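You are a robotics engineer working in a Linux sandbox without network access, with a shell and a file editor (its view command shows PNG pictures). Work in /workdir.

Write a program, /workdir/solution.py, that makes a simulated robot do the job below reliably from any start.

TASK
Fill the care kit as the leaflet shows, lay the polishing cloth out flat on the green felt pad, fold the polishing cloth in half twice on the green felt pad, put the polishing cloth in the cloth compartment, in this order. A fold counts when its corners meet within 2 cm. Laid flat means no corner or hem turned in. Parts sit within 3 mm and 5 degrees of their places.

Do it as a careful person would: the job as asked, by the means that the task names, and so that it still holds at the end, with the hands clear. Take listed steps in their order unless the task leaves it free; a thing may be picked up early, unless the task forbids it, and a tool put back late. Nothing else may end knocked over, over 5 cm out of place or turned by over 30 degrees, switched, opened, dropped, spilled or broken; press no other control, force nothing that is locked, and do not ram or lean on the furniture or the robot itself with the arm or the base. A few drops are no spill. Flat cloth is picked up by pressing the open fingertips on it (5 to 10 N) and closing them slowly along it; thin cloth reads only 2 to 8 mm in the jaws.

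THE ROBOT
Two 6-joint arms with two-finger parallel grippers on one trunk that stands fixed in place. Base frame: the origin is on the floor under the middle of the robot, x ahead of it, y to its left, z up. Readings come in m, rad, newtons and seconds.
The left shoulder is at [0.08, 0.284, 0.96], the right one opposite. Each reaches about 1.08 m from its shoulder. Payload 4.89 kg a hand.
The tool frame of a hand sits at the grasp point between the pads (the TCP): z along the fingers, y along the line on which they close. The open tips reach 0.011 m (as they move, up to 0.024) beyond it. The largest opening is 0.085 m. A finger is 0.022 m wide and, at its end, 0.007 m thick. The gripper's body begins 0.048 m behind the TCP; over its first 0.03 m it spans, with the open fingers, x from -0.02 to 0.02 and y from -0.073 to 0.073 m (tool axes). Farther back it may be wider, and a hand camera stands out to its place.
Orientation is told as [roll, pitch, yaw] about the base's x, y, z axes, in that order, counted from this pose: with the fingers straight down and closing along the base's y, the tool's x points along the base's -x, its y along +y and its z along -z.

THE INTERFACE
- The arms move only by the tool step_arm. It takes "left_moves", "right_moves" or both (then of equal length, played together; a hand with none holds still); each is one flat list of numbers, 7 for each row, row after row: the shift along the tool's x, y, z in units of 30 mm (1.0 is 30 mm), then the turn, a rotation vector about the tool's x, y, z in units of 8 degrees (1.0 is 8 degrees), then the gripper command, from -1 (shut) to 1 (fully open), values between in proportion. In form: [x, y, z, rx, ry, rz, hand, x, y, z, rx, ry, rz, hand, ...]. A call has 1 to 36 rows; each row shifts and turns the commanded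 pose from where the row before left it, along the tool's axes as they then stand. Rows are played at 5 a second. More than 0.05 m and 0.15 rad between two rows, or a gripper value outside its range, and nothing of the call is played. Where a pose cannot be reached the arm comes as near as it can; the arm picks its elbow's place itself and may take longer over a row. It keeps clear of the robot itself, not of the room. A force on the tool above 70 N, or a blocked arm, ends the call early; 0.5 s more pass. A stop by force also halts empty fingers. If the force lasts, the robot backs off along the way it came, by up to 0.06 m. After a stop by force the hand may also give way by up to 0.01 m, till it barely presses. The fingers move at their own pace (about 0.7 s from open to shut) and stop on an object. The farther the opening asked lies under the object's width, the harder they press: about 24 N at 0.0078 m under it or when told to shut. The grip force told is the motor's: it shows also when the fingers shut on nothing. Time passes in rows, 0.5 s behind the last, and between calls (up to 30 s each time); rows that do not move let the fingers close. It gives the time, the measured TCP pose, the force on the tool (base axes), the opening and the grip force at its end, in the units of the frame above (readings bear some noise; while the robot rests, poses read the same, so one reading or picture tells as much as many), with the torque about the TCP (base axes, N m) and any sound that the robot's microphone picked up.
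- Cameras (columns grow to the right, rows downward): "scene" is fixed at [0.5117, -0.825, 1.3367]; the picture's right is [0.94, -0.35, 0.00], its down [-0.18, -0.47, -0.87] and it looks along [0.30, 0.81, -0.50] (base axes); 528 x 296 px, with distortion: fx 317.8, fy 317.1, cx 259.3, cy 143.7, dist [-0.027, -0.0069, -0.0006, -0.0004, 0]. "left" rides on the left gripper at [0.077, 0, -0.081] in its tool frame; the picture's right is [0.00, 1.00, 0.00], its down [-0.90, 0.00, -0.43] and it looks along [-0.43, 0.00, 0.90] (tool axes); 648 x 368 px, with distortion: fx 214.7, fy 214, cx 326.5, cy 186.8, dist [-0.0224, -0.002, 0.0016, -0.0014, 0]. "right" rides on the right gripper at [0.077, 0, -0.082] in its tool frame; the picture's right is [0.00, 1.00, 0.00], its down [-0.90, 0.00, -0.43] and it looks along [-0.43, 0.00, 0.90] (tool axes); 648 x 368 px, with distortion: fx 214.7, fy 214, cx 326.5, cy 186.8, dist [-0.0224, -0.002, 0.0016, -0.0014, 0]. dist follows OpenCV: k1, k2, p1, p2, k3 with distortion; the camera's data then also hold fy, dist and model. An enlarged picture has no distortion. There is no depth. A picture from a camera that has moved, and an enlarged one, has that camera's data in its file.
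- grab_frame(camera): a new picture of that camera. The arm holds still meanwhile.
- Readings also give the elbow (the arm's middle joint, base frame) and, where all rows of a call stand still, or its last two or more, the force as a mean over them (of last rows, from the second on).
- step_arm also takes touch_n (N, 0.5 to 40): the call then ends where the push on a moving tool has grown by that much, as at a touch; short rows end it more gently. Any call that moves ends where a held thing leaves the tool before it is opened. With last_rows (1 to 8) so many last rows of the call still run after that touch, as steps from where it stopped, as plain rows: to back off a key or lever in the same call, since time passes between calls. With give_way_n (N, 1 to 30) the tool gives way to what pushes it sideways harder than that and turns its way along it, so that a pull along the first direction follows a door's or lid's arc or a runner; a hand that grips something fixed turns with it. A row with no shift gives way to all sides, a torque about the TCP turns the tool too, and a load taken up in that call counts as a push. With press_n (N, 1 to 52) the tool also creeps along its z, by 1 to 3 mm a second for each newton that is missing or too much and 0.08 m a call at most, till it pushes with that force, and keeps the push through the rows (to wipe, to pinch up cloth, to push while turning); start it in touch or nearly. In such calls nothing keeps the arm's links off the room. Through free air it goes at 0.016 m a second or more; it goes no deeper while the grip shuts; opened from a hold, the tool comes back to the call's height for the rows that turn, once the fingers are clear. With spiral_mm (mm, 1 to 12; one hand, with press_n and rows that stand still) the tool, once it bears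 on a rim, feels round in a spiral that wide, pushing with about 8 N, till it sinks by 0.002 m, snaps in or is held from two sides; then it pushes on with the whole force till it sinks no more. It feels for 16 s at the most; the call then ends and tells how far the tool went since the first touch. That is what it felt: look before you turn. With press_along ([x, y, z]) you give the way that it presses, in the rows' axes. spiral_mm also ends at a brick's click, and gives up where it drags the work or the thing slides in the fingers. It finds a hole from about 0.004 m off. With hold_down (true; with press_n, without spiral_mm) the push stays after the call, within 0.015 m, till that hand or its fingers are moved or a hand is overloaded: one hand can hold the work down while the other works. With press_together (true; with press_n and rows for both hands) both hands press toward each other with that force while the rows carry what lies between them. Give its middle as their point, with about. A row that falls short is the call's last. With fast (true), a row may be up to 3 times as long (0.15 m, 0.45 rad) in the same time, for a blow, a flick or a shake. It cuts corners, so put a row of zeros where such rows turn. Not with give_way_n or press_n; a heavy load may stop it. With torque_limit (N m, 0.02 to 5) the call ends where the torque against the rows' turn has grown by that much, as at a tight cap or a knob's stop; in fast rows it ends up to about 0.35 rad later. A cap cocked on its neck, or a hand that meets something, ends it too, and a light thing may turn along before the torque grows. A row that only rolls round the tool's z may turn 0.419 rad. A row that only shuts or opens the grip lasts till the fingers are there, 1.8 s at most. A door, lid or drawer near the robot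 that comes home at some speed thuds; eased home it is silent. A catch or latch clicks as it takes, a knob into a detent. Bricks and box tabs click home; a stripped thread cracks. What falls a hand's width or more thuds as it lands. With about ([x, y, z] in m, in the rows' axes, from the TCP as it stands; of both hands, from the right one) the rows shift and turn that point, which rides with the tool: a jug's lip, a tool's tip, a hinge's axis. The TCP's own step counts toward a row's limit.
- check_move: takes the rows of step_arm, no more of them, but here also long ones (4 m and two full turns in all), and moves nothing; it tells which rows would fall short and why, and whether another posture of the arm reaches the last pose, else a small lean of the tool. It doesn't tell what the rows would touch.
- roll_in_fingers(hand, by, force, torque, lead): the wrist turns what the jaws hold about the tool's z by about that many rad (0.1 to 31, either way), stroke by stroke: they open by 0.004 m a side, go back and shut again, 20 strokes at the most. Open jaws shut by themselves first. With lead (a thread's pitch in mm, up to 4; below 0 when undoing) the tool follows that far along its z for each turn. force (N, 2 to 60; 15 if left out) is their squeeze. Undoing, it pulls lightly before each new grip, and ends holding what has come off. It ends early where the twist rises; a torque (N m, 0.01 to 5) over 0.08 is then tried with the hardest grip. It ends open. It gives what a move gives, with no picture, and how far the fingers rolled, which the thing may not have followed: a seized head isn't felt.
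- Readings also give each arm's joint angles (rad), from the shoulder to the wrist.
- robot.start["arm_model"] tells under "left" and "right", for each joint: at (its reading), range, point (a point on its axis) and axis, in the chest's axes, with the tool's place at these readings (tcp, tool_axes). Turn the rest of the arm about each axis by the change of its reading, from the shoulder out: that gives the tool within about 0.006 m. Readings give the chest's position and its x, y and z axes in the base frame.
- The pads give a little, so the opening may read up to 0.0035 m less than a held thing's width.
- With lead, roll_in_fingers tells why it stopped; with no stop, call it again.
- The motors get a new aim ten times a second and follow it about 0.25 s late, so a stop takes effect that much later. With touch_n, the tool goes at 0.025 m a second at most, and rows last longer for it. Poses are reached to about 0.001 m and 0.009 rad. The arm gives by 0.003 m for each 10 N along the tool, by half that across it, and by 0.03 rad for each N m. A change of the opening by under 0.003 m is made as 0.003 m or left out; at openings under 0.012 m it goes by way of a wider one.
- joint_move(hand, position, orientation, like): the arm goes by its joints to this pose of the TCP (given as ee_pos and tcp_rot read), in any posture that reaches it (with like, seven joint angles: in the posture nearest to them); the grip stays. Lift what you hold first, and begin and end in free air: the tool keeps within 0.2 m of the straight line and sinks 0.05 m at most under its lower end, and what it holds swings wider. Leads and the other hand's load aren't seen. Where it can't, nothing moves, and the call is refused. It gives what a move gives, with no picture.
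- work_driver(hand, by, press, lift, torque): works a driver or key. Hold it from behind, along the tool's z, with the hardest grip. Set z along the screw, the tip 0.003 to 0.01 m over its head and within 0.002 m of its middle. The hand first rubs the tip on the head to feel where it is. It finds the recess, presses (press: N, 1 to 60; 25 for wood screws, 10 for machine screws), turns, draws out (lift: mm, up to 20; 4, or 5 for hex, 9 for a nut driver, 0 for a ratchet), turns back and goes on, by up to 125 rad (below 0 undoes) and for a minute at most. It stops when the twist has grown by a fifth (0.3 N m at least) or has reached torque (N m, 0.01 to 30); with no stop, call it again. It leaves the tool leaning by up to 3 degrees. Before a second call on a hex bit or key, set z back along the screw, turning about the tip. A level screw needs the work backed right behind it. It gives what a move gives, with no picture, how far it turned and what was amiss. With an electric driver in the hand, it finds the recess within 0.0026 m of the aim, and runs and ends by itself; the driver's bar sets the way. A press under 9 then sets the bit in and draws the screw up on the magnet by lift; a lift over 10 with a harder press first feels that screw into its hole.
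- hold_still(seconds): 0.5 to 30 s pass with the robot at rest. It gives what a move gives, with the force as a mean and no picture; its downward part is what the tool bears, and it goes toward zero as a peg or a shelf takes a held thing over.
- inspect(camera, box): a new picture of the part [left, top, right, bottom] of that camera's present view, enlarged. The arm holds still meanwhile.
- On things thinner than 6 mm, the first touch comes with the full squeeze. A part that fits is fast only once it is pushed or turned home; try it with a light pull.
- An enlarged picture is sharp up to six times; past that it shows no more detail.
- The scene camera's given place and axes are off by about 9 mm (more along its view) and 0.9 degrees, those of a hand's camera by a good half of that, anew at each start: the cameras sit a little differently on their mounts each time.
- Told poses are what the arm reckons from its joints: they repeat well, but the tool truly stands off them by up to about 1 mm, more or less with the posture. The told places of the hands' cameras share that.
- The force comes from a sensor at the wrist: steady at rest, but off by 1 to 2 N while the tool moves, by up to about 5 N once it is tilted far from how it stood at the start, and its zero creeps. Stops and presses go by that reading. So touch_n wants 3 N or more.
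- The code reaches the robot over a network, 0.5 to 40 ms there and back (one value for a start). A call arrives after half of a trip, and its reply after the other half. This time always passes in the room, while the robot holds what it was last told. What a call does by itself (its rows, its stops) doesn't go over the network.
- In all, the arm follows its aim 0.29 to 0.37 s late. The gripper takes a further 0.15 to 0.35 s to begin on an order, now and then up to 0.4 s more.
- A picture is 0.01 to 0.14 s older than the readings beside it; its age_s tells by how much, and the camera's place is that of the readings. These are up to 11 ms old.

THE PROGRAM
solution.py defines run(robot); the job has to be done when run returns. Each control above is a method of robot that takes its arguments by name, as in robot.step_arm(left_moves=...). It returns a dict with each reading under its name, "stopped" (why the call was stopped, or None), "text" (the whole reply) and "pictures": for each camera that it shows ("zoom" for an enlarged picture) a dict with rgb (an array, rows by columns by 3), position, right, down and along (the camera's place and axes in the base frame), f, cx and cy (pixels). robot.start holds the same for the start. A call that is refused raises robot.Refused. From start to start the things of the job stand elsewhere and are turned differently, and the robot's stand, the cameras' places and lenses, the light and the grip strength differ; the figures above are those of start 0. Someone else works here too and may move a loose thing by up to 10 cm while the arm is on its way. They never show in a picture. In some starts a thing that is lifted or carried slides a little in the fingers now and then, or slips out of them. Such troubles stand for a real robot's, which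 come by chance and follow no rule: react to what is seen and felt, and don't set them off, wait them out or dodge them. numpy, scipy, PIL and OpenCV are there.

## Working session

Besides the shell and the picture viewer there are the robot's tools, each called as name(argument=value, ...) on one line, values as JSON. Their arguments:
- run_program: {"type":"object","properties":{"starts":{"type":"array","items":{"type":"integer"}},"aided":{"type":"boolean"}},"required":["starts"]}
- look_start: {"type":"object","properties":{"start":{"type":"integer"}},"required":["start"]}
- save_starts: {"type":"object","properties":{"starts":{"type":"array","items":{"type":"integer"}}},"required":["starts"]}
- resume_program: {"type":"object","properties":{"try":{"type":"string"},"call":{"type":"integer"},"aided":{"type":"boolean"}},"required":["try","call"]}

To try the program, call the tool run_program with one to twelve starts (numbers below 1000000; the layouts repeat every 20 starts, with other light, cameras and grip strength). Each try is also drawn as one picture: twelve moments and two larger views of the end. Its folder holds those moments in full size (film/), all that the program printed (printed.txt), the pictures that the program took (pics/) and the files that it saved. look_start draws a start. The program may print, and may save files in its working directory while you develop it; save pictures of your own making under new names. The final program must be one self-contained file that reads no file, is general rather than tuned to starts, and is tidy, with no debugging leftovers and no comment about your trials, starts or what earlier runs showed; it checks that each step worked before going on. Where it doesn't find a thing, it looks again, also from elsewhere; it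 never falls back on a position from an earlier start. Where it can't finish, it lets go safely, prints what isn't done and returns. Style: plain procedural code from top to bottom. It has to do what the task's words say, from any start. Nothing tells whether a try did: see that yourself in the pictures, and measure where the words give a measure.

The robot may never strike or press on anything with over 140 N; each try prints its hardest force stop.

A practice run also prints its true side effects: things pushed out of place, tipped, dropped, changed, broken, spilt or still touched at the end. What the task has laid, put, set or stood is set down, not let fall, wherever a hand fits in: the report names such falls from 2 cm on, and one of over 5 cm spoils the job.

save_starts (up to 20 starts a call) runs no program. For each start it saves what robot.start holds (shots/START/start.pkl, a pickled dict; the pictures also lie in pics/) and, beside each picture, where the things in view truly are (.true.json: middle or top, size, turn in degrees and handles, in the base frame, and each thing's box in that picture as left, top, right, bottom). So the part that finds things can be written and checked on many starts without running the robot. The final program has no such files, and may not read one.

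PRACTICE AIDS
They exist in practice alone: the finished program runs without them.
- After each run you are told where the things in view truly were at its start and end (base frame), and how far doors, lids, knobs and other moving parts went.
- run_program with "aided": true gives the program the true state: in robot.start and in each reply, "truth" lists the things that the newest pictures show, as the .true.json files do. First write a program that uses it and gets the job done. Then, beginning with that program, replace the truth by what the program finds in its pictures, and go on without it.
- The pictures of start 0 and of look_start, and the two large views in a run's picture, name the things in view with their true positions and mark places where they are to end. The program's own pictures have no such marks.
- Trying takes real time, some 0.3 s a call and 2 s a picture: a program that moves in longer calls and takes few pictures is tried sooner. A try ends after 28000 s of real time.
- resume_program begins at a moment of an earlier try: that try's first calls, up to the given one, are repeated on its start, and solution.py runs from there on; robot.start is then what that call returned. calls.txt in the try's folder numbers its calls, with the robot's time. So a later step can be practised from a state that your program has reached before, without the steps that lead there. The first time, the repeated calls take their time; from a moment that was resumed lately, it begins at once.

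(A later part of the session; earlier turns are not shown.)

```bash
cd /workdir; cat src/30_find.py src/35_survey.py src/40_kit.py
```

```text
# ---------------------------------------------------------------- the pad, the tray and the parts

PAD_SIZE = (0.346, 0.346, 0.003)
TRAY_SIZE = (0.202, 0.342, 0.034)
TRAY_FLOOR = 0.006
TRAY_PLATE = 0.022
TRAY_WALL = 0.006
COMPARTMENT = vec(0, 0.07, TRAY_FLOOR)
TRAY_BAYS = (((0, 0.07), (0.19, 0.19)), ((0, -0.098), (0.19, 0.134)))
PLAY = 0.002

# The parts in the leaflet's order. size: diameter or sides; shape: heights with the share of that size
# there; shown: the rings of that shape that bear its colour; tone: that colour, and the heights at
# which to look for it; hold: height of the fingertips on the part; width: what the jaws close on.
STICK = dict(size=0.018, shape=((0, 1), (0.052, 1), (0.062, 0.67)), shown=(0, 1, 2),
             levels=(0.010, 0.020, 0.030, 0.040, 0.050), hold=0.034, width=0.018)
PARTS = {
    "wax tin": dict(size=0.056, shape=((0, 1), (0.023, 1), (0.030, 1)), shown=(1, 2),
                    tone="yellow", levels=(0.030,), hold=0.019, width=0.056),
    "cork block": dict(size=(0.080, 0.050), shape=((0, 1), (0.030, 1)), shown=(0, 1),
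                       tone="cork", levels=(0.030,), hold=0.019, width=0.050),
    "wax brush": dict(size=0.044, shape=((0, 1), (0.021, 1), (0.032, 1), (0.036, 0.64), (0.060, 0.64)), shown=(1, 2),
                      tone="beech", levels=(0.022, 0.032), hold=0.041, width=0.028),
    "oil bottle": dict(size=0.034, shape=((0, 1), (0.061, 1), (0.075, 0.62), (0.091, 0.62)), shown=(0, 1),
                       tone="brown", levels=(0.056, 0.064), hold=0.040, width=0.034),
    "red wax stick": dict(STICK, tone="red"),
    "yellow wax stick": dict(STICK, tone="yellow"),
    "black wax stick": dict(STICK, tone="black"),
}

# For each colour, how well a part has to stand out, and the mix of red, green and blue that shows its edge.
LEAST_MATCH = {"yellow": 0.25, "cork": 0.45, "beech": 0.4, "brown": 0.15, "red": 0.25, "black": 0.15}
EDGE_MIX = {"yellow": (1, 0, -0.6), "cork": (1, 0, -0.6), "beech": (1, 0, -0.6), "brown": (2, 0, -1.7),
            "red": (2, -2, 0), "black": (-0.6, -0.6, -0.6)}

# The pockets in the tray's own frame.
POCKETS = {
    "wax tin": (0.058, -0.070), "cork block": (-0.030, -0.068), "wax brush": (0.060, -0.135),
    "oil bottle": (0.004, -0.135), "red wax stick": (-0.076, -0.151),
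    "yellow wax stick": (-0.076, -0.113), "black wax stick": (-0.043, -0.132),
}


def height_of(name):
    return PARTS[name]["shape"][-1][0]


def outline(size, z, centre=(0, 0)):
    if np.size(size) == 1:
        return circle_edges(centre, size, z, 32)
    return rectangle_edges(centre, size, z, spacing=0.006)


def pad_model(pic, place):
    return [(mix(pic, -1, 1, 0), *block_outline(pic, place, PAD_SIZE), 0.08)]


def tray_model(pic, place):
    """The tray's outline where it is plain to see, the inner edges of its rims and its empty pockets."""
    wood = mix(pic, 1, 0, 0)
    points, normals = block_outline(pic, place, TRAY_SIZE)
    toward = (pic["eye"] - place[:3]) @ turn(place[3]) - points
    side_face = TRAY_SIZE[2] * (toward * normals).sum(1) / toward[:, 2]
    plain = (side_face < 0.0005) | (side_face > 0.012)
    edges = [(wood, points[plain], normals[plain], 0.3)]
    edges += [(-wood, *rectangle_edges(centre, size, TRAY_SIZE[2]), 0.15) for centre, size in TRAY_BAYS]
    for name, centre in POCKETS.items():
        if name not in S["packed"]:
            edges.append((-wood, *outline(np.add(PARTS[name]["size"], PLAY), TRAY_PLATE, centre), 0.09))
    return edges


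def find_pad(pic, table):
    """The pad's place, from one picture; its known size tells the table's height."""
    centre, cell = pic["eye"][:2] + (0.2, 0), 0.004
    for _ in range(2):
        plan = plan_view([pic], "felt", centre, 0.6, [table], cell, unseen=0.35)
        score, spot, yaw = best_match(plan, centre, cell, PAD_SIZE[:2], np.radians(range(-30, 31, 3)), 0.03)
        if score < 0.45:
            return None
        place, met = fit_edges([pic], vec(*spot, table, yaw), pad_model, (0.02, 0.01, 0.005), (0, 1, 2, 3))
        table = place[2]
    return place if met > 0.35 else None


def table_ends(pics, start, way, across):
    """How far the table's top goes on from a point, along lines that lie side by side."""
    ahead = np.arange(0.008, 0.6, 0.001)
    lines = start + across[:, None, None] * np.cross(UP, way) + ahead[None, :, None] * way
    ends = []
    for pic in pics:
        seen = sample(pic, pic["free"], lines) > 0.99
        top = seen & (sample(pic, likeness(pic, "table"), lines) > 0.5)
        beyond = ndimage.binary_opening(seen & ~top, np.ones((1, 5)))
        room = ndimage.binary_opening(~top, np.ones((1, 90)), border_value=1)
        edge = (beyond & room)[:, 1:] & top[:, :-1]
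        ends += list(ahead[1:][edge.argmax(1)][edge.any(1)])
    return np.median(ends) if len(ends) > 8 else None


def find_tray(pics, near, half):
    """The tray's place near a point. Which end has the pockets is told while they are empty, and then kept."""
    cell, z = 0.003, S["table"] + TRAY_SIZE[2]
    plan = plan_view(pics, "pine", near, half + 0.22, [z], cell, unseen=0.4)
    allowed = np.abs(grid((0, 0), half + 0.22, 0, cell)).max(-1) < half
    score, spot, yaw = best_match(plan, near, cell, TRAY_SIZE[:2], np.radians(range(-45, 46, 3)), 0.02, allowed)
    yaws = [yaw, yaw + np.pi] if S["tray"] is None else [S["tray"][3] + wrap(yaw - S["tray"][3], np.pi)]
    fits = [fit_edges(pics, vec(*spot, S["table"], yaw), tray_model, (0.016, 0.008, 0.004, 0.003)) for yaw in yaws]
    place, met = max(fits, key=lambda fit: fit[1])
    return place if score > 0.15 and met > (0.3 if S["tray"] is None else 0.5) else None


def part_rings(name, rings=None, margin=0.0):
    """Points round a part at close heights, in its own frame, with their outward normals."""
    part = PARTS[name]
    heights, shares = np.transpose([part["shape"][k] for k in rings] if rings else part["shape"])
    levels = np.unique(np.r_[heights, np.arange(heights[0], heights[-1], 0.006)])
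    found = [outline(np.multiply(part["size"], np.interp(z, heights, shares)) + 2 * margin, z) for z in levels]
    return np.concatenate([f[0] for f in found]), np.concatenate([f[1] for f in found])


def part_points(name, place, margin=0.0):
    return placed(place, part_rings(name, margin=margin)[0])


def without(pics, shapes):
    """The pictures with these convex things masked out."""
    pics = [dict(pic, free=pic["free"].copy()) for pic in pics]
    for pic in pics:
        for points in shapes:
            blot(pic, pic["free"], points)
    return pics


def tray_points(margin=0.0):
    half = np.divide(TRAY_SIZE, 2) + margin
    return placed(S["tray"], box_corners((-half[0], -half[1], 0), (half[0], half[1], TRAY_SIZE[2])))


def foot_height(spot):
    on_pad = np.abs((at_height(spot, 0) - S["pad"][:3]) @ turn(S["pad"][3]))[:2].max() < PAD_SIZE[0] / 2
    return S["table"] + on_pad * PAD_SIZE[2]


def match_part(pics, name, centre, half, cell=0.002, foot=None):
    """The best place for an upright part near a point, and how well it stands out there."""
    part = PARTS[name]
    span = half + np.max(part["size"])
    slim = np.max(part["size"]) < 0.02
    heights = (foot or S["table"]) + vec(*part["levels"])
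    plan = plan_view(pics, part["tone"], centre, span, heights, cell, strict=slim)
    cells = grid(centre, span, 0, cell)
    allowed = np.abs(cells[..., :2] - centre[:2]).max(-1) <= half
    allowed &= (cells[..., 0] > S["edge"]) & (cells[..., 1] > S["end"])
    yaws = [0.0] if np.size(part["size"]) == 1 else np.radians(range(-90, 90, 6))
    score, spot, yaw = best_match(plan, centre, cell, part["size"], yaws, 0.008, allowed)
    return score, None if spot is None else vec(*spot, foot or foot_height(spot), yaw)


def part_model(name):
    points, normals = part_rings(name, PARTS[name]["shown"])

    def model(pic, place):
        pixels = project(pic, placed(place, points))
        hull = ConvexHull(pixels).equations
        depth = -(pixels @ hull[:, :2].T + hull[:, 2]).max(1)
        on_outline = depth < 0.0002 * pic["focal"][0] / np.linalg.norm(place[:3] - pic["eye"])
        return [(mix(pic, *EDGE_MIX[PARTS[name]["tone"]]), points[on_outline], normals[on_outline], 0.15)]
    return model


def fit_part(pic, name, place):
    free = (0, 1) if np.size(PARTS[name]["size"]) == 1 else (0, 1, 3)
    return fit_edges([pic], place, part_model(name), (0.006, 0.003, 0.002), free)


def pocket_place(name):
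    return vec(*placed(S["tray"], vec(*POCKETS[name], TRAY_FLOOR)), S["tray"][3])


def packed_shapes(margin=0.003):
    return [part_points(name, pocket_place(name), margin) for name in S["packed"]]


def loose_shapes(but=None, margin=0.003):
    return [part_points(name, place, margin) for name, place in S["loose"].items() if name != but]


def other_things(name):
    """What to mask out when looking for a part; for a black one also the shadows round the others' feet."""
    shapes = [tray_points(0.003)] + packed_shapes() + loose_shapes(name)
    if PARTS[name]["tone"] == "black":
        wide = [tray_points(0.012)] + loose_shapes(name, 0.012)
        shapes += [points[points[:, 2] < S["table"] + 0.005] for points in wide]
    return shapes


def spot_parts(pics, centre, half):
    """Note where the loose parts stand, the large ones first so that they are not taken for small ones."""
    S["loose"] = {}
    for name in PARTS:
        if name not in S["packed"]:
            score, place = match_part(without(pics, other_things(name)), name, centre, half)
            if score > LEAST_MATCH[PARTS[name]["tone"]]:
                S["loose"][name] = place


def parts_unmoved(pic):
    """Refine the places of the loose parts in a picture. False if one of them has gone from its place."""
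    for name, place in S["loose"].items():
        masked = without([pic], other_things(name))[0]
        if sample(masked, masked["free"], part_points(name, place)[None]).mean() > 0.6:
            score, found = match_part([masked], name, place, 0.03, 0.001)
            if score < 0.8 * LEAST_MATCH[PARTS[name]["tone"]]:
                return False
            S["loose"][name] = found
    return True


# ---------------------------------------------------------------- getting to know the bench

TOUCH_GAP = 0.0016


class Stuck(Exception):
    """The job cannot go on."""


def view_pose(hand, place, x, y, z, yaw=0.0, lean=0.0):
    return reachable(hand, placed(place, vec(x, y, z)), place[3] + yaw, lean * heading(place[3])[:2])


def look_down(hand, spot, height, size):
    """An enlarged picture of a place from straight above it, with the fingers shut."""
    move(hand, reachable(hand, vec(spot[0] + 0.1 * (0.3 - height), spot[1], S["table"] + height)), step=0.048, width=0)
    return look(hand, spot, size)


def park(hand):
    """Take a hand up and off to its own side."""
    q = here(hand)
    high = max(q[2], S["table"] + 0.2)
    side = S["pad"][1] + (0.36 if hand == "left" else -0.5)
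    move(hand, reachable(hand, at_height(q, high), q[3]), pose(vec(S["edge"], side, S["table"] + 0.25)), step=0.048)


def sight_pad():
    pic = prepared(S["robot"].start["pictures"]["left"], "left", here("left"), opening("left"))
    for y, lean in ((0.2, (0, 0)), (0.3, (0.3, -0.3)), (0.4, (0.3, 0.3))):
        pad = find_pad(pic, 0.75)
        if pad is not None:
            return pad
        move("left", pose(vec(0.65, y, 1.1), 0, lean), width=0)
        pic = look("left")
    raise Stuck("the felt pad was not found")


def feel_table():
    """The table's height, from a touch on the pad."""
    spot = placed(S["pad"], vec(-0.06, 0.05, 0))
    move("left", pose(spot + 0.04 * UP), step=0.048)
    move("left", pose(spot - 0.05 * UP), step=0.005, touch_n=3)
    if not touched():
        raise Stuck("the felt pad is not where it was seen")
    return here("left")[2] - PAD_SIZE[2] - TOUCH_GAP


def sight_tray(near, hidden=lambda: []):
    """The tray's place, seen from above a point or else from both sides of it."""
    for aside in (0.0, -0.15, 0.15):
        move("right", view_pose("right", vec(*near[:2], S["table"], 0), -0.15, aside, 0.24, 0, -0.1), step=0.048)
        tray = find_tray(without([look("right")], hidden()), near, 0.25)
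        if tray is not None:
            return tray
    raise Stuck("the tray was not found")


def overview(aside=0.0):
    """Two pictures of the table's front part, from which the loose parts are placed."""
    pics = []
    tray = vec(*S["tray"][:3], 0)
    for y in sorted((0.08, -0.22), key=lambda y: abs(tray[1] + y - here("right")[1])):
        q = view_pose("right", tray, -0.15 + abs(aside), y + aside, 0.22, 3 * aside, -0.2)
        move("right", q, step=0.048, width=0)
        pics.append(look("right"))
    if S["end"] is None:
        start = vec(S["edge"] + 0.12, tray[1] - 0.18, S["table"])
        end = table_ends(pics, start, vec(0, -1, 0), np.linspace(-0.1, 0.1, 21))
        S["end"] = start[1] - (end or 0.4)
    spot_parts(pics, tray[:3] + (-0.08, -0.05, 0), 0.45)


def survey():
    """Find the pad, the table and the tray, and with them how the hand cameras truly sit."""
    S.update(packed=[], loose={}, tray=None, end=None)
    S["pad"] = sight_pad()
    move("left", view_pose("left", S["pad"], -0.06, 0, 0.24), step=0.048, width=0)
    S["grey"].clear()
    pics = {"left": [look("left")], "right": []}
    again = find_pad(pics["left"][0], S["pad"][2])
    S["pad"] = S["pad"] if again is None else again
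    S["pad"][2] = S["table"] = feel_table()
    move("left", shifted(here("left"), 0.1 * UP), step=0.048)
    S["grip"]["right"] = 0
    S["tray"] = sight_tray(S["pad"][:3] + (0.05, -0.4, 0))
    for left, right in (((-0.04, 0.02, 0.22, 1.4), (-0.03, -0.10, 0.13, 1.4)),
                        ((-0.08, 0.10, 0.12, 0, 0.5), (-0.06, -0.08, 0.24, 0, 0.45)),
                        ((-0.04, 0.00, 0.22, -1.5), (-0.03, -0.13, 0.13, -1.4))):
        follow({"left": [view_pose("left", S["pad"], *left)], "right": [view_pose("right", S["tray"], *right)]}, 0.048)
        for hand in HANDS:
            pics[hand].append(look(hand))
    S["pad"] = fit_edges(pics["left"], S["pad"], pad_model, (0.02, 0.008, 0.004), calibrate=True)[0]
    S["tray"] = fit_edges(pics["right"], S["tray"], tray_model, (0.016, 0.008, 0.004, 0.003), calibrate=True)[0]
    rim = placed(S["pad"], vec(-PAD_SIZE[0] / 2, 0, 0))
    corrected = [aimed(pic, S["mount"]["left"]) for pic in pics["left"]]
    margin = table_ends(corrected, rim, vec(-1, 0, 0), np.linspace(-0.15, 0.15, 31))
    if margin is None:
        raise Stuck("the table's front edge was not found")
    S["edge"] = rim[0] - margin
    park("left")


# ---------------------------------------------------------------- filling the kit

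CAMERA_BOX = ((0.02, 0.0, -0.14), (0.10, 0.035, -0.09))
HOVER = 0.118
POCKET_DEPTH = TRAY_PLATE - TRAY_FLOOR

# Where a pocket is felt for, in steps along the pads (the way in which a part can slide) and across them.
PROBE_STEP = 0.0015
PROBES = ((0, 0), (1, 0), (-1, 0), (0, 1), (0, -1), (1, 1), (-1, -1), (1, -1), (-1, 1),
          (2, 0), (-2, 0), (0, 2), (0, -2), (3, 0), (-3, 0), (4, 0), (-4, 0))


def tray_rims():
    """Points on the tops of the tray's walls and of its divider."""
    rims = [rectangle_edges((0, 0), np.subtract(TRAY_SIZE[:2], 2 * inset), z, 0.004, 0)[0]
            for inset in (0, TRAY_WALL) for z in (TRAY_SIZE[2], TRAY_SIZE[2] - 0.006)]
    divider = [(x, y, TRAY_SIZE[2]) for x in np.arange(-0.096, 0.097, 0.004) for y in (-0.031, -0.025)]
    return placed(S["tray"], np.concatenate(rims + [divider]))


def obstacles(but=None):
    return np.concatenate([tray_rims()] + packed_shapes(0) + loose_shapes(but, 0))


def clearance(q, width, points, more=()):
    """The least gap between these points and the hand."""
    local = (points[np.linalg.norm(points[:, :2] - q[:2], axis=1) < 0.13] - q[:3]) @ tool_axes(q)
    local[:, 1] = np.abs(local[:, 1])
    gap = 0.05
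    for low, high in (*finger_boxes(width), CAMERA_BOX, *more):
        out = np.maximum(low - local, local - high)
        gap = (np.linalg.norm(np.maximum(out, 0), axis=1) + np.minimum(out.max(1), 0)).min(initial=gap)
    return gap


def grasp_pose(name, place, grasp):
    """The hand's pose on a part that stands at a place. It leans only in the plane of the pads."""
    yaw = place[3] + grasp["turn"]
    height = PARTS[name]["hold"] + 0.011 * abs(np.sin(grasp["lean"])) - tip_shortfall(grasp["width"])
    return pose(place[:3] + grasp["along"] * heading(yaw) + height * UP, yaw, grasp["lean"] * heading(yaw)[:2])


def within_reach(q):
    outward = arm_plane("right", q[:3])
    return abs(q[3] - outward) < 2.9 and all(stretch("right", shifted(q, z * UP)) < LONGEST_STRETCH for z in (0, 0.1))


def plan_grasp(name, goal):
    """The grasp, and the turns of the part at both ends, that leave the fingers the most room."""
    part, place, near = PARTS[name], S["loose"][name], obstacles(but=name)
    if np.size(part["size"]) == 1:
        kinds = [dict(turn=0.0, along=0.0, width=part["width"])]
        starts, ends = np.radians(range(-130, 131, 10)), goal[3] + np.radians(range(-100, 101, 5))
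    else:
        kinds = [dict(turn=0.0, along=a, width=part["size"][1]) for a in (0, -0.012, 0.012, -0.022, 0.022)]
        kinds += [dict(turn=QUARTER, along=0.0, width=part["size"][0])]
        starts, ends = wrap(place[3], np.pi) + np.pi * vec(-1, 0, 1), goal[3] + np.pi * vec(-1, 0)
    options = []
    for kind in kinds:
        for end in ends:
            for lean in np.arange(0, 0.45, 0.03) * np.sign(np.cos(end + kind["turn"] - arm_plane("right", goal[:3]))):
                grasp = dict(kind, lean=lean, end=end - goal[3])
                q = grasp_pose(name, vec(*goal[:3], end), grasp)
                if within_reach(q) and abs(q[3]) < 2:
                    room = clearance(q, kind["width"] + 0.005, near)
                    worth = min(room, 0.004) - 0.0004 * abs(q[3]) - 0.004 * abs(lean) - 0.05 * abs(kind["along"])
                    options.append((worth - 0.003 * (kind["width"] > 0.07), room, grasp))
                    break
    best = None
    for worth, room, grasp in sorted(options, key=lambda option: -option[0])[:8]:
        for start in starts:
            for spare in (0.02, 0.012):
                trial = dict(grasp, start=start, open=min(grasp["width"] + spare, WIDEST))
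                q = grasp_pose(name, vec(*place[:3], start), trial)
                if within_reach(q):
                    gap = clearance(q, trial["open"], near)
                    total = worth + min(gap, 0.008) + 0.1 * spare - 0.0005 * abs(start - goal[3] - grasp["end"])
                    if best is None or total > best[0]:
                        best = (total, dict(trial, room=min(room, gap)))


def start_place(name, grasp):
    place = S["loose"][name]
    is_round = np.size(PARTS[name]["size"]) == 1
    return vec(*place[:3], grasp["start"] + (0 if is_round else wrap(place[3] - grasp["start"], np.pi)))


def rise(hand, z):
    q = here(hand)
    if q[2] < z - 0.005:
        move(hand, shifted(q, (z - q[2]) * UP))


def pick_part(name, goal):
    """Take hold of a part. Returns the grasp, or None if the part was not where it had been seen."""
    grasp = plan_grasp(name, goal)
    for _ in range(3):
        if grasp is None:
            return None
        seen = S["loose"][name]
        q = grasp_pose(name, start_place(name, grasp), grasp)
        move("right", shifted(q, (S["table"] + HOVER - q[2]) * UP), step=0.048, width=grasp["open"])
        pic = look("right", seen[:3] + 0.03 * UP, 0.24)
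        if not parts_unmoved(pic):
            return None
        S["loose"][name], met = fit_part(without([pic], loose_shapes(but=name))[0], name, S["loose"][name])
        if met < 0.35:
            return None
        q = grasp_pose(name, start_place(name, grasp), grasp)
        if apart(seen, S["loose"][name]) < 0.012 and \
                clearance(q, grasp["open"], obstacles(but=name)) > min(grasp["room"], 0.004) - 0.002:
            break
        grasp = plan_grasp(name, goal)
    else:
        return None
    clear = shifted(q, (height_of(name) - PARTS[name]["hold"] + 0.012) * UP)
    move("right", clear)
    move("right", q, step=0.005, touch_n=5)
    if S["now"]["stopped"]:
        return None
    settle("right", q)
    set_grip(["right"], 0)
    if not holds_part(grasp):
        set_grip(["right"], grasp["open"])
        return None
    return grasp


def held_place(name, grasp):
    """Where the part in the right hand is, going by the hand's pose."""
    q = here("right")
    yaw = q[3] - grasp["turn"]
    return vec(*(q[:3] - grasp_pose(name, vec(0, 0, 0, yaw), grasp)[:3]), yaw)


def holds_part(grasp):
    return abs(opening("right") - grasp["width"] + 0.001) < 0.004


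def seat_pose(name, grasp):
    return grasp_pose(name, pocket_place(name) + (0, 0, 0, grasp["end"]), grasp)


def carry_part(name, grasp, q):
    """Bring the held part over a pose, no higher than what stands on the way demands."""
    part, start, near = PARTS[name], here("right"), obstacles(but=name)
    half = np.max(part["size"]) / 2 + abs(grasp["along"])
    load = ((-half, 0, -0.03), (half, half, part["hold"] + half * abs(grasp["lean"])))
    for z in grasp_pose(name, vec(0, 0, S["table"], 0), grasp)[2] + np.arange(0.042, 0.12, 0.006):
        a, b = shifted(start, max(z - start[2], 0) * UP), shifted(q, (z - q[2]) * UP)
        if min(clearance(a + (b - a) * k, grasp["width"], near, [load]) for k in np.linspace(0.1, 0.9, 25)) > 0.006:
            break
    return move("right", a, step=0.02) and move("right", b, step=0.03) and holds_part(grasp)


def track_tray(pic, hidden=()):
    """Follow the tray, which lies loose, in a picture. False if it is no longer close to its place."""
    masked = without([pic], packed_shapes() + loose_shapes() + list(hidden))
    place, met = fit_edges(masked, S["tray"], tray_model, (0.008, 0.004, 0.002))
    if met > 0.6:
        S["tray"] = place
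    return met > 0.6


def lower_onto(q, above):
    """Go straight down on a pose till the hand or its load touches. Returns how far short of it that is."""
    start = shifted(q, above * UP)
    move("right", start, step=0.02)
    settle("right", start)
    move("right", shifted(q, -0.003 * UP), step=0.003, touch_n=4)
    return here("right")[2] - q[2]


def seat_part(name, grasp, probes):
    """Lower the held part into its pocket; where it lands on the rim, try again close by."""
    seat, short = seat_pose(name, grasp), POCKET_DEPTH + 0.004
    for along, across in probes:
        short = lower_onto(shifted(seat, PROBE_STEP * turn(seat[3]) @ vec(along, across, 0)), short + 0.005)
        if 0.003 < short < 0.8 * POCKET_DEPTH:
            move("right", shifted(here("right"), -(short + 0.002) * UP), step=0.003, touch_n=9)
        if not holds_part(grasp):
            return False
        if here("right")[2] - seat[2] < 0.6 * POCKET_DEPTH:
            return True
        move("right", shifted(here("right"), 0.005 * UP))
    return False


def pack_part(name):
    """Take a part to its pocket. If it will not go in, it is set down again where it stood."""
    grasp = pick_part(name, pocket_place(name))
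    if grasp is None:
        return False
    back = here("right")
    del S["loose"][name]

    def in_hand():
        return [part_points(name, held_place(name, grasp), 0.006)]

    for probes in (PROBES[:5], PROBES[:9], PROBES):
        if not carry_part(name, grasp, seat_pose(name, grasp)):
            break
        if not track_tray(look("right", pocket_place(name)[:3], 0.26), in_hand()):
            S["tray"] = sight_tray(S["tray"][:3], in_hand)
        elif seat_part(name, grasp, probes):
            S["packed"].append(name)
            break
    if name not in S["packed"] and holds_part(grasp) and carry_part(name, grasp, back):
        lower_onto(back, 0.02)
    set_grip(["right"], grasp["width"] + 0.005)
    return name in S["packed"]


def view_tray(y):
    """A picture from above a point on the tray's middle line, with the tray's place brought up to date."""
    for _ in range(2):
        pic = look_down("right", placed(S["tray"], vec(0, y, TRAY_PLATE)), 0.19, 0.34)
        if track_tray(pic):
            break
        S["tray"] = sight_tray(S["tray"][:3])
    return pic


def empty_pockets():
    pic = view_tray(-0.1)
    return []


def fill_kit():
    overview()
    for name in PARTS:
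        for attempt in range(4):
            if attempt or name not in S["loose"]:
                S["tray"] = sight_tray(S["tray"][:3])
                overview((0, 0, 0.06, -0.06)[attempt])
            done = name in S["loose"] and pack_part(name)
            rise("right", S["table"] + HOVER)
            if done:
                break
        else:
            raise Stuck(f"the {name} could not be packed")
    empty_pockets()
```

```bash
cd /workdir; cat src/50_spread.py src/60_fold.py src/70_run.py
```

```text
# ---------------------------------------------------------------- laying the cloth out

SIDE = 0.294
CELL = 0.001
SNAG_FORCE = 6


def pad_top():
    return S["table"] + PAD_SIZE[2]


def cloth_points(pic, centre, half, z, in_tray=False):
    """The cloth as points a millimetre apart at the height z; none if it is not there."""
    pics = without([pic], packed_shapes() + ([] if in_tray else [tray_points(0.004)]))
    plan = plan_view(pics, "cloth on pine" if in_tray else "cloth", centre, half, [z], CELL)
    cells = grid(centre, half, z, CELL)
    labels, _ = ndimage.label(ndimage.binary_closing((plan > 0.5) & (cells[..., 0] > S["edge"] + 0.002)))
    sizes = np.bincount(labels.ravel())
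    sizes[0] = 0
    return cells[(sizes > max(0.4 * sizes.max(), 0.003 / CELL ** 2))[labels]]


def area(points):
    return len(points) * CELL ** 2


def farthest(points, way):
    return points[(points @ way).argmax()]


def leftward(way):
    return np.cross(UP, way)


def corners_of(points):
    """The cloth's corners, anticlockwise from the far left one, and the width of the bluntest."""
    skew = wrap(np.radians(cv2.minAreaRect(points[:, :2].astype(np.float32) * 1000)[2]), QUARTER)
    corners, blunt = [], 0.0
    for k in range(4):
        way = heading(skew + (k + 0.5) * QUARTER)
        corners.append(farthest(points, way))
        blunt = max(blunt, np.ptp(points[(points - corners[-1]) @ way > -0.005] @ leftward(way)))
    return np.array(corners), blunt


def sight_cloth():
    """The cloth, wherever it lies on the bench."""
    for x, y in ((-0.05, 0.28), (-0.05, 0.0), (0.0, 0.5)):
        move("left", view_pose("left", S["pad"], x, y, 0.27), step=0.048, width=0)
        points = cloth_points(look("left"), here("left")[:3], 0.5, S["table"] + 0.01)
        if len(points):
            return points
    raise Stuck("the cloth was not found")


def holds_cloth(hand):
    return 0.0007 < opening(hand) < 0.009


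def clamped(hands, thickest):
    """Whether the jaws have shut on cloth no thicker than this; slow ones are given another moment."""
    if max(opening(hand) for hand in hands) >= thickest:
        set_grip(hands, 0)
    return all(0.0007 < opening(hand) < thickest for hand in hands)


def grasp_tip(heap):
    """Take the raised corner of the heap by its faces, with the left hand."""
    outward, pitch = heading(np.radians(-139)), np.radians(38)
    near = farthest(heap, outward) - 0.04 * outward
    close = cloth_points(look_down("left", near, 0.14, 0.2), near, 0.12, S["table"] + 0.009)
    if not len(close):
        return False
    tip = farthest(close, outward)
    yaw = bearing(heap.mean(0) - tip) + 0.1
    spot = at_height(tip, S["table"] + 0.011 * np.sin(pitch) + 0.002) + 0.011 * heading(yaw)
    q = pose(spot, yaw, pitch * heading(yaw)[:2])
    back = shifted(q, -0.04 * heading(yaw) + 0.005 * UP)
    move("left", shifted(back, 0.06 * UP), back, width=0.028)
    move("left", q, step=0.01)
    set_grip(["left"], 0)
    return clamped(["left"], 0.009)


def corner_pose(spot, yaw, slant):
    """The left hand's pose with a corner in it; the slant lets the cloth's diagonal hang straight."""
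    return reachable("left", spot, yaw, -slant * heading(yaw)[:2])


def hang_before_edge(y, yaw):
    """Lift the held cloth clear and let it down before the table's edge."""
    x, low, high, start = S["edge"], S["table"] + 0.025, S["table"] + 0.38, here("left")
    lifted = 0.9 * at_height(start, S["table"] + 0.13) + 0.1 * vec(x, y, high)
    move("left", reachable("left", lifted, start[3], start[4:] / 2),
         pose(vec(x + 0.1, (start[1] + y) / 2, high), (start[3] + yaw) / 2),
         corner_pose(vec(x - 0.12, y, high), yaw, 0.8), corner_pose(vec(x - 0.12, y, low + 0.125), yaw, 0.8), step=0.035)
    move("left", corner_pose(vec(x - 0.035, y, low), yaw, 0.8), step=0.02)


def drag(way):
    """Draw the held cloth along a way. Where it catches on the table's edge, lift it free and go on."""
    for slope in (0.7, 1.0, 1.3, 1.5):
        if move("left", *way, step=0.005, touch_n=SNAG_FORCE) or not touched():
            break
        q = here("left")
        span = max(q[0] - S["edge"], 0.03)
        freeing = [shifted(q, vec(span * np.cos(a) - span, 0, span * np.sin(a))) for a in (0.5 * slope, slope)]
        move("left", shifted(q, vec(-0.012, 0, 0.005)), *freeing, step=0.02)
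        move("left", shifted(freeing[1], 0.02 * vec(np.cos(slope), 0, np.sin(slope))), step=0.005, touch_n=SNAG_FORCE)
        move("left", freeing[0], shifted(q, vec(-0.012, 0, 0)), step=0.02)
        way = [p for p in way if apart(p, way[-1]) < apart(q, way[-1])]
    return holds_cloth("left") and apart(here("left"), way[-1]) < 0.012


def wing_spans(axis):
    """How far the held cloth reaches to the right and to the left of the line along which it was drawn."""
    points = cloth_points(look("right"), S["pad"][:3] + (0, 0.08, 0), 0.36, pad_top())
    aside = (points - here("left")[:3]) @ leftward(heading(axis))
    return -aside.min(initial=0), aside.max(initial=0)


def draw_onto_pad(yaw):
    """Draw the held cloth over the table's edge, which opens it, and swing it round square onto the pad."""
    arc = [placed(S["pad"], vec(0.118, -0.118, PAD_SIZE[2] + 0.012))]
    for k in range(8):
        arc.insert(0, at_height(arc[0] - 0.036 * heading((k - 7.5) * np.pi / 32 - 0.87), S["table"] + 0.02))
    hang_before_edge(arc[0][1], yaw)
    straight = [corner_pose(vec(S["edge"] + 0.12, *arc[0][1:]), yaw, 0.8), corner_pose(arc[0], yaw, 0.5)]
    if not drag(straight) or min(wing_spans(0)) < 0.155:
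        return False
    swing = [corner_pose(arc[k], yaw - k * np.pi / 32, 0.5 - 0.05 * k) for k in range(1, 9)]
    return drag(swing)


def let_go(hands, width=0.03):
    set_grip(hands, width)
    follow({hand: [shifted(here(hand), 0.08 * UP - 0.015 * tool_axes(here(hand))[:, 2])] for hand in hands}, 0.03)


def lay_corner_down():
    q, ahead = here("left"), heading(-QUARTER / 2)
    low = shifted(q, 0.008 * ahead + (pad_top() + 0.008 - q[2]) * UP)
    way = [low, shifted(low, 0.016 * ahead + 0.005 * UP), shifted(low, 0.03 * ahead + 0.006 * UP),
           shifted(low, 0.02 * ahead + 0.08 * UP)]
    follow({"left": [reachable("left", p[:3], p[3], p[4:]) for p in way]}, 0.008, widths=[0, 0.032, 0.032, 0.032])
    stroke(q[:3] - 0.014 * ahead, 0.015 * ahead)


def stroke(spot, shift):
    """Press the shut fingertips on the cloth and slide it along with them."""
    hand = "left" if spot[1] > S["pad"][1] or spot[0] > S["pad"][0] else "right"
    if hand == "right":
        move("left", pose(vec(S["edge"] + 0.1, S["pad"][1] + 0.2, S["table"] + 0.28)), step=0.048)
    q = reachable(hand, at_height(spot, pad_top()) + shift + 0.02 * UP)
    q = shifted(q, -shift - 0.02 * UP)
    move(hand, reachable(hand, q[:3] + 0.1 * UP), shifted(q, 0.015 * UP), width=0)
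    move(hand, shifted(q, -0.008 * UP), step=0.004, touch_n=3)
    q = shifted(here(hand), -0.0015 * UP)
    move(hand, q, shifted(q, shift), step=0.006)
    move(hand, shifted(q, shift + 0.01 * UP), reachable(hand, q[:3] + shift + 0.1 * UP))
    if hand == "right":
        watch_pad()


def squared(corners):
    """Where the corners of the smooth cloth belong if its longer diagonal stays as it lies."""
    k = int(apart(corners[1], corners[3]) > apart(corners[0], corners[2]))
    middle, out = (corners[k] + corners[k + 2]) / 2, unit(corners[k] - corners[k + 2])
    return np.array([middle + SIDE / np.sqrt(2) * turn((j - k) * QUARTER) @ out for j in range(4)])


def on_pad(points, margin):
    return np.abs((points - S["pad"][:3]) @ turn(S["pad"][3]))[:, :2].max() < PAD_SIZE[0] / 2 + margin


def smoothed_corners():
    """Stroke the pleats out of the cloth. Returns its corners if it then lies flat on the pad, else None."""
    for strokes_left in (3, 2, 1, 0):
        points = cloth_points(look_down("left", S["pad"][:3], 0.3, 0.5), S["pad"][:3], 0.26, pad_top() + 0.001)
        if area(points) < 0.75 * SIDE ** 2:
            return None
        corners, blunt = corners_of(points)
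        lacks = squared(corners) - corners
        slack = np.linalg.norm(lacks, axis=1)
        if slack.max() < (0.006 if strokes_left > 1 else 0.01):
            return corners if blunt < 0.022 and area(points) > 0.93 * SIDE ** 2 and on_pad(corners, 0.015) else None
        for k in np.flatnonzero(slack > 0.005) if strokes_left else ():
            stroke(corners[k] + 0.03 * unit(points.mean(0) - corners[k]), lacks[k] + 0.002 * unit(lacks[k]))
    return None


def watch_pad():
    """Put the right hand where its camera sees the pad and the left arm has room."""
    move("right", pose(vec(S["edge"] + 0.02, S["pad"][1] - 0.22, S["table"] + 0.28), 0, (0, 0.35)), step=0.048, width=0)


def spread_cloth():
    """Lay the heap out flat on the pad. Returns the cloth's corners."""
    watch_pad()
    for _ in range(4):
        if grasp_tip(sight_cloth()):
            break
        let_go(["left"])
    else:
        raise Stuck("no corner of the cloth could be taken")
    for attempt in range(6):
        if draw_onto_pad(QUARTER if attempt % 2 else 0.2 - QUARTER):
            break
    else:
        raise Stuck("the cloth did not open")
    lay_corner_down()
    corners = smoothed_corners()
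    if corners is None:
        raise Stuck("the cloth does not lie flat")
    return corners
# ---------------------------------------------------------------- folding the cloth and putting it away

PINCH_WIDTH = 0.033
OVERHANG = 0.027
HEM_PITCH = 1.1
CREASE_PITCH = 1.2
TOE_IN = {"left": 0.1, "right": -0.4}


def pinch_pose(hand, spot, yaw, lean):
    """The pose for a pinch of flat cloth; it leans only in the plane of the pads, as far as reach demands."""
    while True:
        q = pose(spot + 0.011 * abs(np.sin(lean)) * UP + 0.02 * lean * heading(yaw), yaw, lean * heading(yaw)[:2])
        outward = np.sign((spot - S["base"][hand]) @ heading(yaw))
        if stretch(hand, shifted(q, 0.01 * UP)) < LONGEST_STRETCH + 0.005 or abs(lean) > 0.6:
            return q
        lean += 0.03 * outward


def pinch(poses):
    """Press the open fingertips on the flat cloth, shut them slowly and lift it a little.

    Returns whether each hand has a clean, thin ridge; if not, the cloth is put down again.
    """
    follow({hand: [reachable(hand, q[:3] + 0.07 * UP, q[3], q[4:]), shifted(q, 0.01 * UP)]
            for hand, q in poses.items()}, widths=[PINCH_WIDTH] * 2)
    pressed = {}
    for hand, q in poses.items():
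        move(hand, shifted(q, 0.004 * UP), shifted(q, -0.01 * UP), step=0.004, touch_n=3)
        pressed[hand] = shifted(q, (here(hand)[2] - q[2] - 0.0033) * UP)
    follow({hand: [q] * 8 for hand, q in pressed.items()}, widths=[*np.linspace(PINCH_WIDTH, 0, 7), 0])
    if clamped(list(poses), 0.004):
        follow({hand: [shifted(q, 0.025 * UP)] for hand, q in pressed.items()}, 0.012)
        if all(holds_cloth(hand) for hand in poses):
            return True
    follow({hand: [shifted(q, 0.008 * UP)] for hand, q in pressed.items()}, 0.012)
    let_go(list(poses))
    return False


def strip_middle():
    """The y of the folded cloth's middle: on the pad, and where both arms reach it."""
    return np.clip(0.13, S["pad"][1] - 0.075, S["pad"][1] + 0.075)


def far_hem(spots, along):
    """From the left hand as it stands: where the strip's far end is, in line with each of these spots."""
    centre = np.mean(spots, 0)
    points = cloth_points(look("left", centre, 0.2), centre, 0.12, pad_top() + 0.002)
    in_line = [points[np.abs((points - spot) @ leftward(along)) < 0.01] - spot for spot in spots]
    return np.array([spot + along * ((line @ along).max() if len(line) else 0) for spot, line in zip(spots, in_line)])


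def pinch_middles(corners, aside):
    """Pinch the middles of the cloth's far and near hems."""
    poses = {}
    for hand, left, right, side, lean in (("left", corners[0], corners[3], -1, 0.0), ("right", corners[1], corners[2], 1, 0.1)):
        hem = unit(right - left)
        spot = left + (max(apart(left, right) / 2, SIDE / 2 - 0.001) + aside) * hem + side * 0.015 * leftward(hem)
        poses[hand] = pinch_pose(hand, at_height(spot, pad_top()), bearing(leftward(hem)), lean)
    return pinch(poses)


def fold_once():
    """Lift the pinched cloth so that it hangs double, and lay it down on the pad as a strip.

    The strip is then drawn toward the robot till its end juts out over the table's edge.
    """
    start = {hand: here(hand) for hand in HANDS}
    span, skew = apart(start["left"], start["right"]), bearing(start["left"] - start["right"])
    first = at_height(start["left"] + start["right"], 2 * pad_top()) / 2

    def carry(way, step):
        follow({hand: [reachable(hand, middle + side * span * heading(angle), start[hand][3] + angle - skew,
                                 start[hand][4:]) for middle, angle in way]
                for hand, side in (("left", 0.5), ("right", -0.5))}, step)

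    last, left = vec(S["pad"][0] - 0.025, strip_middle() - 0.074, pad_top()), vec(0, 1, 0)
    carry([(first + 0.08 * UP, skew), (first + 0.15 * UP, skew), (last + 0.17 * left + 0.17 * UP, 0)], 0.02)
    carry([(last + behind * left + height * UP, 0)
           for behind, height in ((0.17, 0.135), (0.14, 0.125), (0.08, 0.08), (0, 0.012))], 0.015)
    last = vec(S["edge"] - 0.003 + span / 2, last[1], pad_top() + 0.012)
    for _ in range(3):
        if not all(holds_cloth(hand) for hand in HANDS):
            break
        carry([(last, 0.025)], 0.012)
        end = far_hem([at_height(here("left"), pad_top()) + (0.02, 0.105, 0)], vec(1, 0, 0))[0]
        lack = OVERHANG - SIDE + end[0] - S["edge"]
        if -0.005 < lack < 0.003:
            break
        last[0] -= np.clip(lack if lack > 0 else lack - 0.008, -0.03, 0.03)
    held = all(holds_cloth(hand) for hand in HANDS)
    let_go(HANDS)
    return held


def sight_folded(height, size, thickness):
    """The folded cloth's points, its corners, and the way from its near end to its far end."""
    park("right")
    spot = vec(S["pad"][0] - 0.03, strip_middle(), S["table"])
    points = cloth_points(look_down("left", spot, height, size), spot, 0.24, pad_top() + thickness)
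    if not len(points):
        return points, np.zeros((4, 3)), vec(1, 0, 0)
    corners = corners_of(points)[0] * (1, 1, 0) + pad_top() * UP
    return points, corners, unit(corners[0] + corners[3] - corners[1] - corners[2])


def is_neat(points, along, length, width):
    """Whether the cloth fills a rectangle that is no larger than this."""
    sides = (np.ptp(points @ along), np.ptp(points @ leftward(along))) if len(points) else (0, 0)
    return 0.8 * length < sides[0] < length and 0.75 * width < sides[1] < width and area(points) > 0.8 * np.prod(sides)


def hem_pose(hand, tip, along, pitch):
    """A hand's pose on a hem that runs across a direction. It is pitched forward as far as reach demands."""
    while True:
        tilt = Rotation.from_rotvec(-pitch * leftward(along)) * Rotation.from_rotvec(-TOE_IN[hand] * along)
        q = pose_of(tip, tilt.as_matrix() @ tool_axes(pose(tip, bearing(along) - np.sign(TOE_IN[hand]) * QUARTER)))
        if stretch(hand, q) < LONGEST_STRETCH or pitch > 0.7:
            return q
        pitch += 0.02


def follow_hem(way, along, step, widths=None):
    """Move both hands; each entry of the way holds their fingertips' places and their pitch."""
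    return follow({hand: [hem_pose(hand, tips[k], along, pitch) for tips, pitch in way]
                   for k, hand in enumerate(HANDS)}, step, widths)


def grasp_hem(near, along):
    """Take the strip's drooping end by its faces; the lower fingers swing it up before the jaws shut."""
    def jaws(gap, ahead, height):
        lower = near + ahead * along + height * UP
        return lower + gap / 2 * (np.cos(HEM_PITCH) * along + np.sin(HEM_PITCH) * UP), HEM_PITCH

    aside = np.outer((1, -1), leftward(along))
    way_in = [(near + 0.1 * aside + 0.18 * UP, 0.4), (near + 0.02 * aside - 0.04 * along + 0.08 * UP, 0.9),
              jaws(0.056, -0.045, -0.03), jaws(0.056, -0.02, -0.03), jaws(0.056, 0.005, -0.03)]
    closing = [(0.056, 0.005, -0.024), (0.05, 0.005, -0.018), (0.044, 0.004, -0.012), (0.038, 0.002, -0.006),
               (0.032, 0, -0.001), (0.024, 0, 0.001), (0.016, -0.001, 0.002), (0.008, -0.002, 0.003)] + [(0, 0, 0.006)] * 3
    if follow_hem(way_in, along, 0.035, [0.056] * 5):
        follow_hem([jaws(*stage) for stage in closing], along, 0.02, [stage[0] for stage in closing])
        if clamped(HANDS, 0.005):
            return True
    follow_hem(way_in[::-1], along, 0.035, [0.056] * 5)
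    return False


def fold_again(corners, along):
    """Turn the end of the strip that juts out over onto its other end."""
    far_left, near_left, near_right, far_right = corners
    near = np.array([near_left - 0.022 * leftward(along), near_right + 0.026 * leftward(along)])
    near -= np.outer(near[:, 0] - S["edge"] + 0.009, along) / along[0]
    far = far_left - np.outer((0.022, 0.022 + apart(*near)), unit(far_left - far_right))
    bite = SIDE - np.linalg.norm(far - near, axis=1)
    if bite.min() < 0.004 or not grasp_hem(near, along):
        return False

    def arch(end, stations):
        follow_hem([(near + share * (end - near) + height * UP, pitch) for share, height, pitch in stations], along, 0.02)

    arch(far - np.outer(bite + 0.02, along),
         ((0.03, 0.045, 0.9), (0.15, 0.075, 0.55), (0.32, 0.085, 0.2), (0.5, 0.08, 0), (0.66, 0.07, -0.15)))
    end = far_hem(far, along) - np.outer(bite + 0.015, along)
    arch(end, ((0.85, 0.045, -0.2), (1, 0.019, 0)))
    held = all(opening(hand) > 0.0007 for hand in HANDS)
    follow_hem([(end + ahead * along + height * UP, 0) for ahead, height in ((0.012, 0.019), (0.03, 0.016), (0.03, 0.046))],
               along, 0.005, [0.03] * 3)
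    follow_hem([(end + 0.04 * np.outer((1, -1), leftward(along)) + 0.13 * UP, 0)], along, 0.04)
    return held


def fold_cloth(corners):
    """Fold the flat cloth twice. Returns the packet's points and its direction."""
    for aside in (0, -0.003, 0.003, 0):
        if pinch_middles(corners, aside):
            break
        watch_pad()
        corners = smoothed_corners()
        if corners is None:
            raise Stuck("the cloth no longer lies flat")
    else:
        raise Stuck("the cloth could not be pinched")
    fold_once()
    for _ in range(3):
        strip, corners, along = sight_folded(0.26, 0.44, 0.002)
        if not is_neat(strip, along, 0.3, 0.175):
            raise Stuck("the first fold is not neat")
        if fold_again(corners, along):
            break
    packet, _, along = sight_folded(0.22, 0.36, 0.005)
    if not is_neat(packet, along, 0.175, 0.175):
        raise Stuck("the second fold is not neat")
    return packet, along


def slide_to_edge(points, along):
    """Iron the packet's last fold into a flat crease and draw it by that till it juts out over the table's edge.

    The flat crease ties the top layer to the bottom one, so that the layers do not slide on each other.
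    Returns the y at which it juts out.
    """
    across = leftward(along)
    middle = ((points @ across).max() + (points @ across).min()) / 2
    crease = farthest(points[np.abs(points @ across - middle) < 0.001], -along)

    def at(behind, height):
        return pose(at_height(crease + behind * along, pad_top() + height - tip_shortfall(0.04)), bearing(along))

    move("right", at(0.003, 0.1), at(0.003, 0.03), width=0.04)
    move("right", at(0.003, 0.014), at(0.013, 0.008), at(0.015, 0.005), step=0.003)
    move("right", here("right"), here("right"), press_n=6)
    move("right", pose(vec(S["edge"] + 0.006, crease[1], here("right")[2])), step=0.006, press_n=6)
    last = pose(vec(S["edge"] - 0.007, crease[1], here("right")[2] - 0.002))
    move("right", shifted(here("right"), -0.002 * UP), last, step=0.006)
    move("right", shifted(last, 0.06 * UP), step=0.015)
    return crease[1]


def grasp_crease(y):
    """Take the crease that juts out by its faces; the lower finger comes up under it as the jaws shut."""
    def jaws(gap, ahead, height):
        lower = vec(S["edge"] + ahead, y, S["table"] + height)
        return pose(lower + gap / 2 * vec(np.cos(CREASE_PITCH), 0, np.sin(CREASE_PITCH)), -QUARTER, (CREASE_PITCH, 0))

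    way_in = [pose(vec(S["edge"] - 0.04, y, S["table"] + 0.09), -QUARTER, (0.8, 0)),
              jaws(0.048, -0.045, -0.022), jaws(0.048, -0.02, -0.022), jaws(0.048, -0.004, -0.022)]
    closing = [(0.04, -0.004, -0.014), (0.032, -0.004, -0.007), (0.024, -0.004, -0.002),
               (0.016, -0.004, 0), (0.008, -0.004, 0.001)] + [(0, -0.004, 0.003)] * 3
    if move("right", *way_in, step=0.025, width=0.048):
        follow({"right": [jaws(*stage) for stage in closing]}, 0.02, [stage[0] for stage in closing])
        if clamped(["right"], 0.007):
            return True
    move("right", *way_in[::-1], step=0.025, width=0.048)
    return False


def lay_in_compartment():
    """Lift the held packet till it hangs, and draw it over the tray's near wall, which keeps its layers together.

    The fingers point the way of the draw, so that the packet meets the wall with its bulging side.
    """
    ahead = heading(wrap(S["tray"][3], np.pi))
    floor, q = placed(S["tray"], COMPARTMENT), here("right")

    def at(x, height, pitch):
        return reachable("right", floor + x * ahead + height * UP, bearing(ahead) - QUARTER, pitch * ahead[:2])

    peel = [pose(q[:3] + (x, 0, z), -QUARTER, (pitch, 0)) for x, z, pitch in ((0, 0.04, 1.0), (0.03, 0.1, 0.7), (0.08, 0.18, 0.5))]
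    move("right", *peel, at(-0.135, 0.18, 0.5), step=0.02)
    move("right", at(-0.135, 0.155, 0.5), at(-0.08, 0.14, 0.4), step=0.014)
    move("right", at(-0.02, 0.09, 0.3), at(0.03, 0.045, 0.2), at(0.058, 0.018, 0.2), step=0.014)
    q = here("right")
    follow({"right": [q, q, shifted(q, 0.01 * UP + 0.008 * ahead), shifted(q, 0.1 * UP + 0.008 * ahead)]}, 0.015, [0.022] * 4)


def lies_in_compartment():
    pic = view_tray(COMPARTMENT[1])
    floor = placed(S["tray"], COMPARTMENT)
    points = cloth_points(pic, floor, 0.16, floor[2] + 0.008, in_tray=True)
    return area(points) > 0.6 * (SIDE / 2) ** 2 and np.abs((points - floor) @ turn(S["tray"][3]))[:, :2].max() < 0.098


def stow_cloth(packet, along):
    park("left")
    view_tray(COMPARTMENT[1])
    for _ in range(3):
        if len(packet) and grasp_crease(slide_to_edge(packet, along)):
            break
        packet, _, along = sight_folded(0.22, 0.36, 0.005)
        park("left")
    else:
        raise Stuck("the folded cloth could not be taken")
    lay_in_compartment()
    if not lies_in_compartment():
        raise Stuck("the cloth does not lie within its compartment")


# ---------------------------------------------------------------- the job

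def leave():
    """Set down on the pad whatever the hands still hold, and take them clear."""
    holding = [hand for hand in HANDS if S["grip"][hand] == 0 and opening(hand) > 0.0007]
    if holding:
        start = np.mean([here(hand)[:3] for hand in holding], 0)
        over = placed(S["pad"], vec(-0.06, 0, 0.3))
        follow({hand: [shifted(here(hand), (over[2] - start[2]) * UP), shifted(here(hand), over - start)] for hand in holding})
        follow({hand: [shifted(here(hand), -0.28 * UP)] for hand in holding}, 0.005, touch_n=4)
        let_go(holding, max(opening(hand) for hand in holding) + 0.02)
    for hand in HANDS:
        park(hand)


def run(robot):
    begin(robot)
    to_do = ["fill the care kit", "lay the cloth out flat", "fold the cloth twice", "put the cloth in its compartment"]
    try:
        survey()
        fill_kit()
        to_do.pop(0)
        corners = spread_cloth()
        to_do.pop(0)
        packet, along = fold_cloth(corners)
        to_do.pop(0)
        stow_cloth(packet, along)
        print("The job is done.")
    except (Stuck, robot.Refused) as reason:
        print(f"Stopped, as {reason}. Not done: {'; '.join(to_do)}.")
    if "edge" in S:
        leave()
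```

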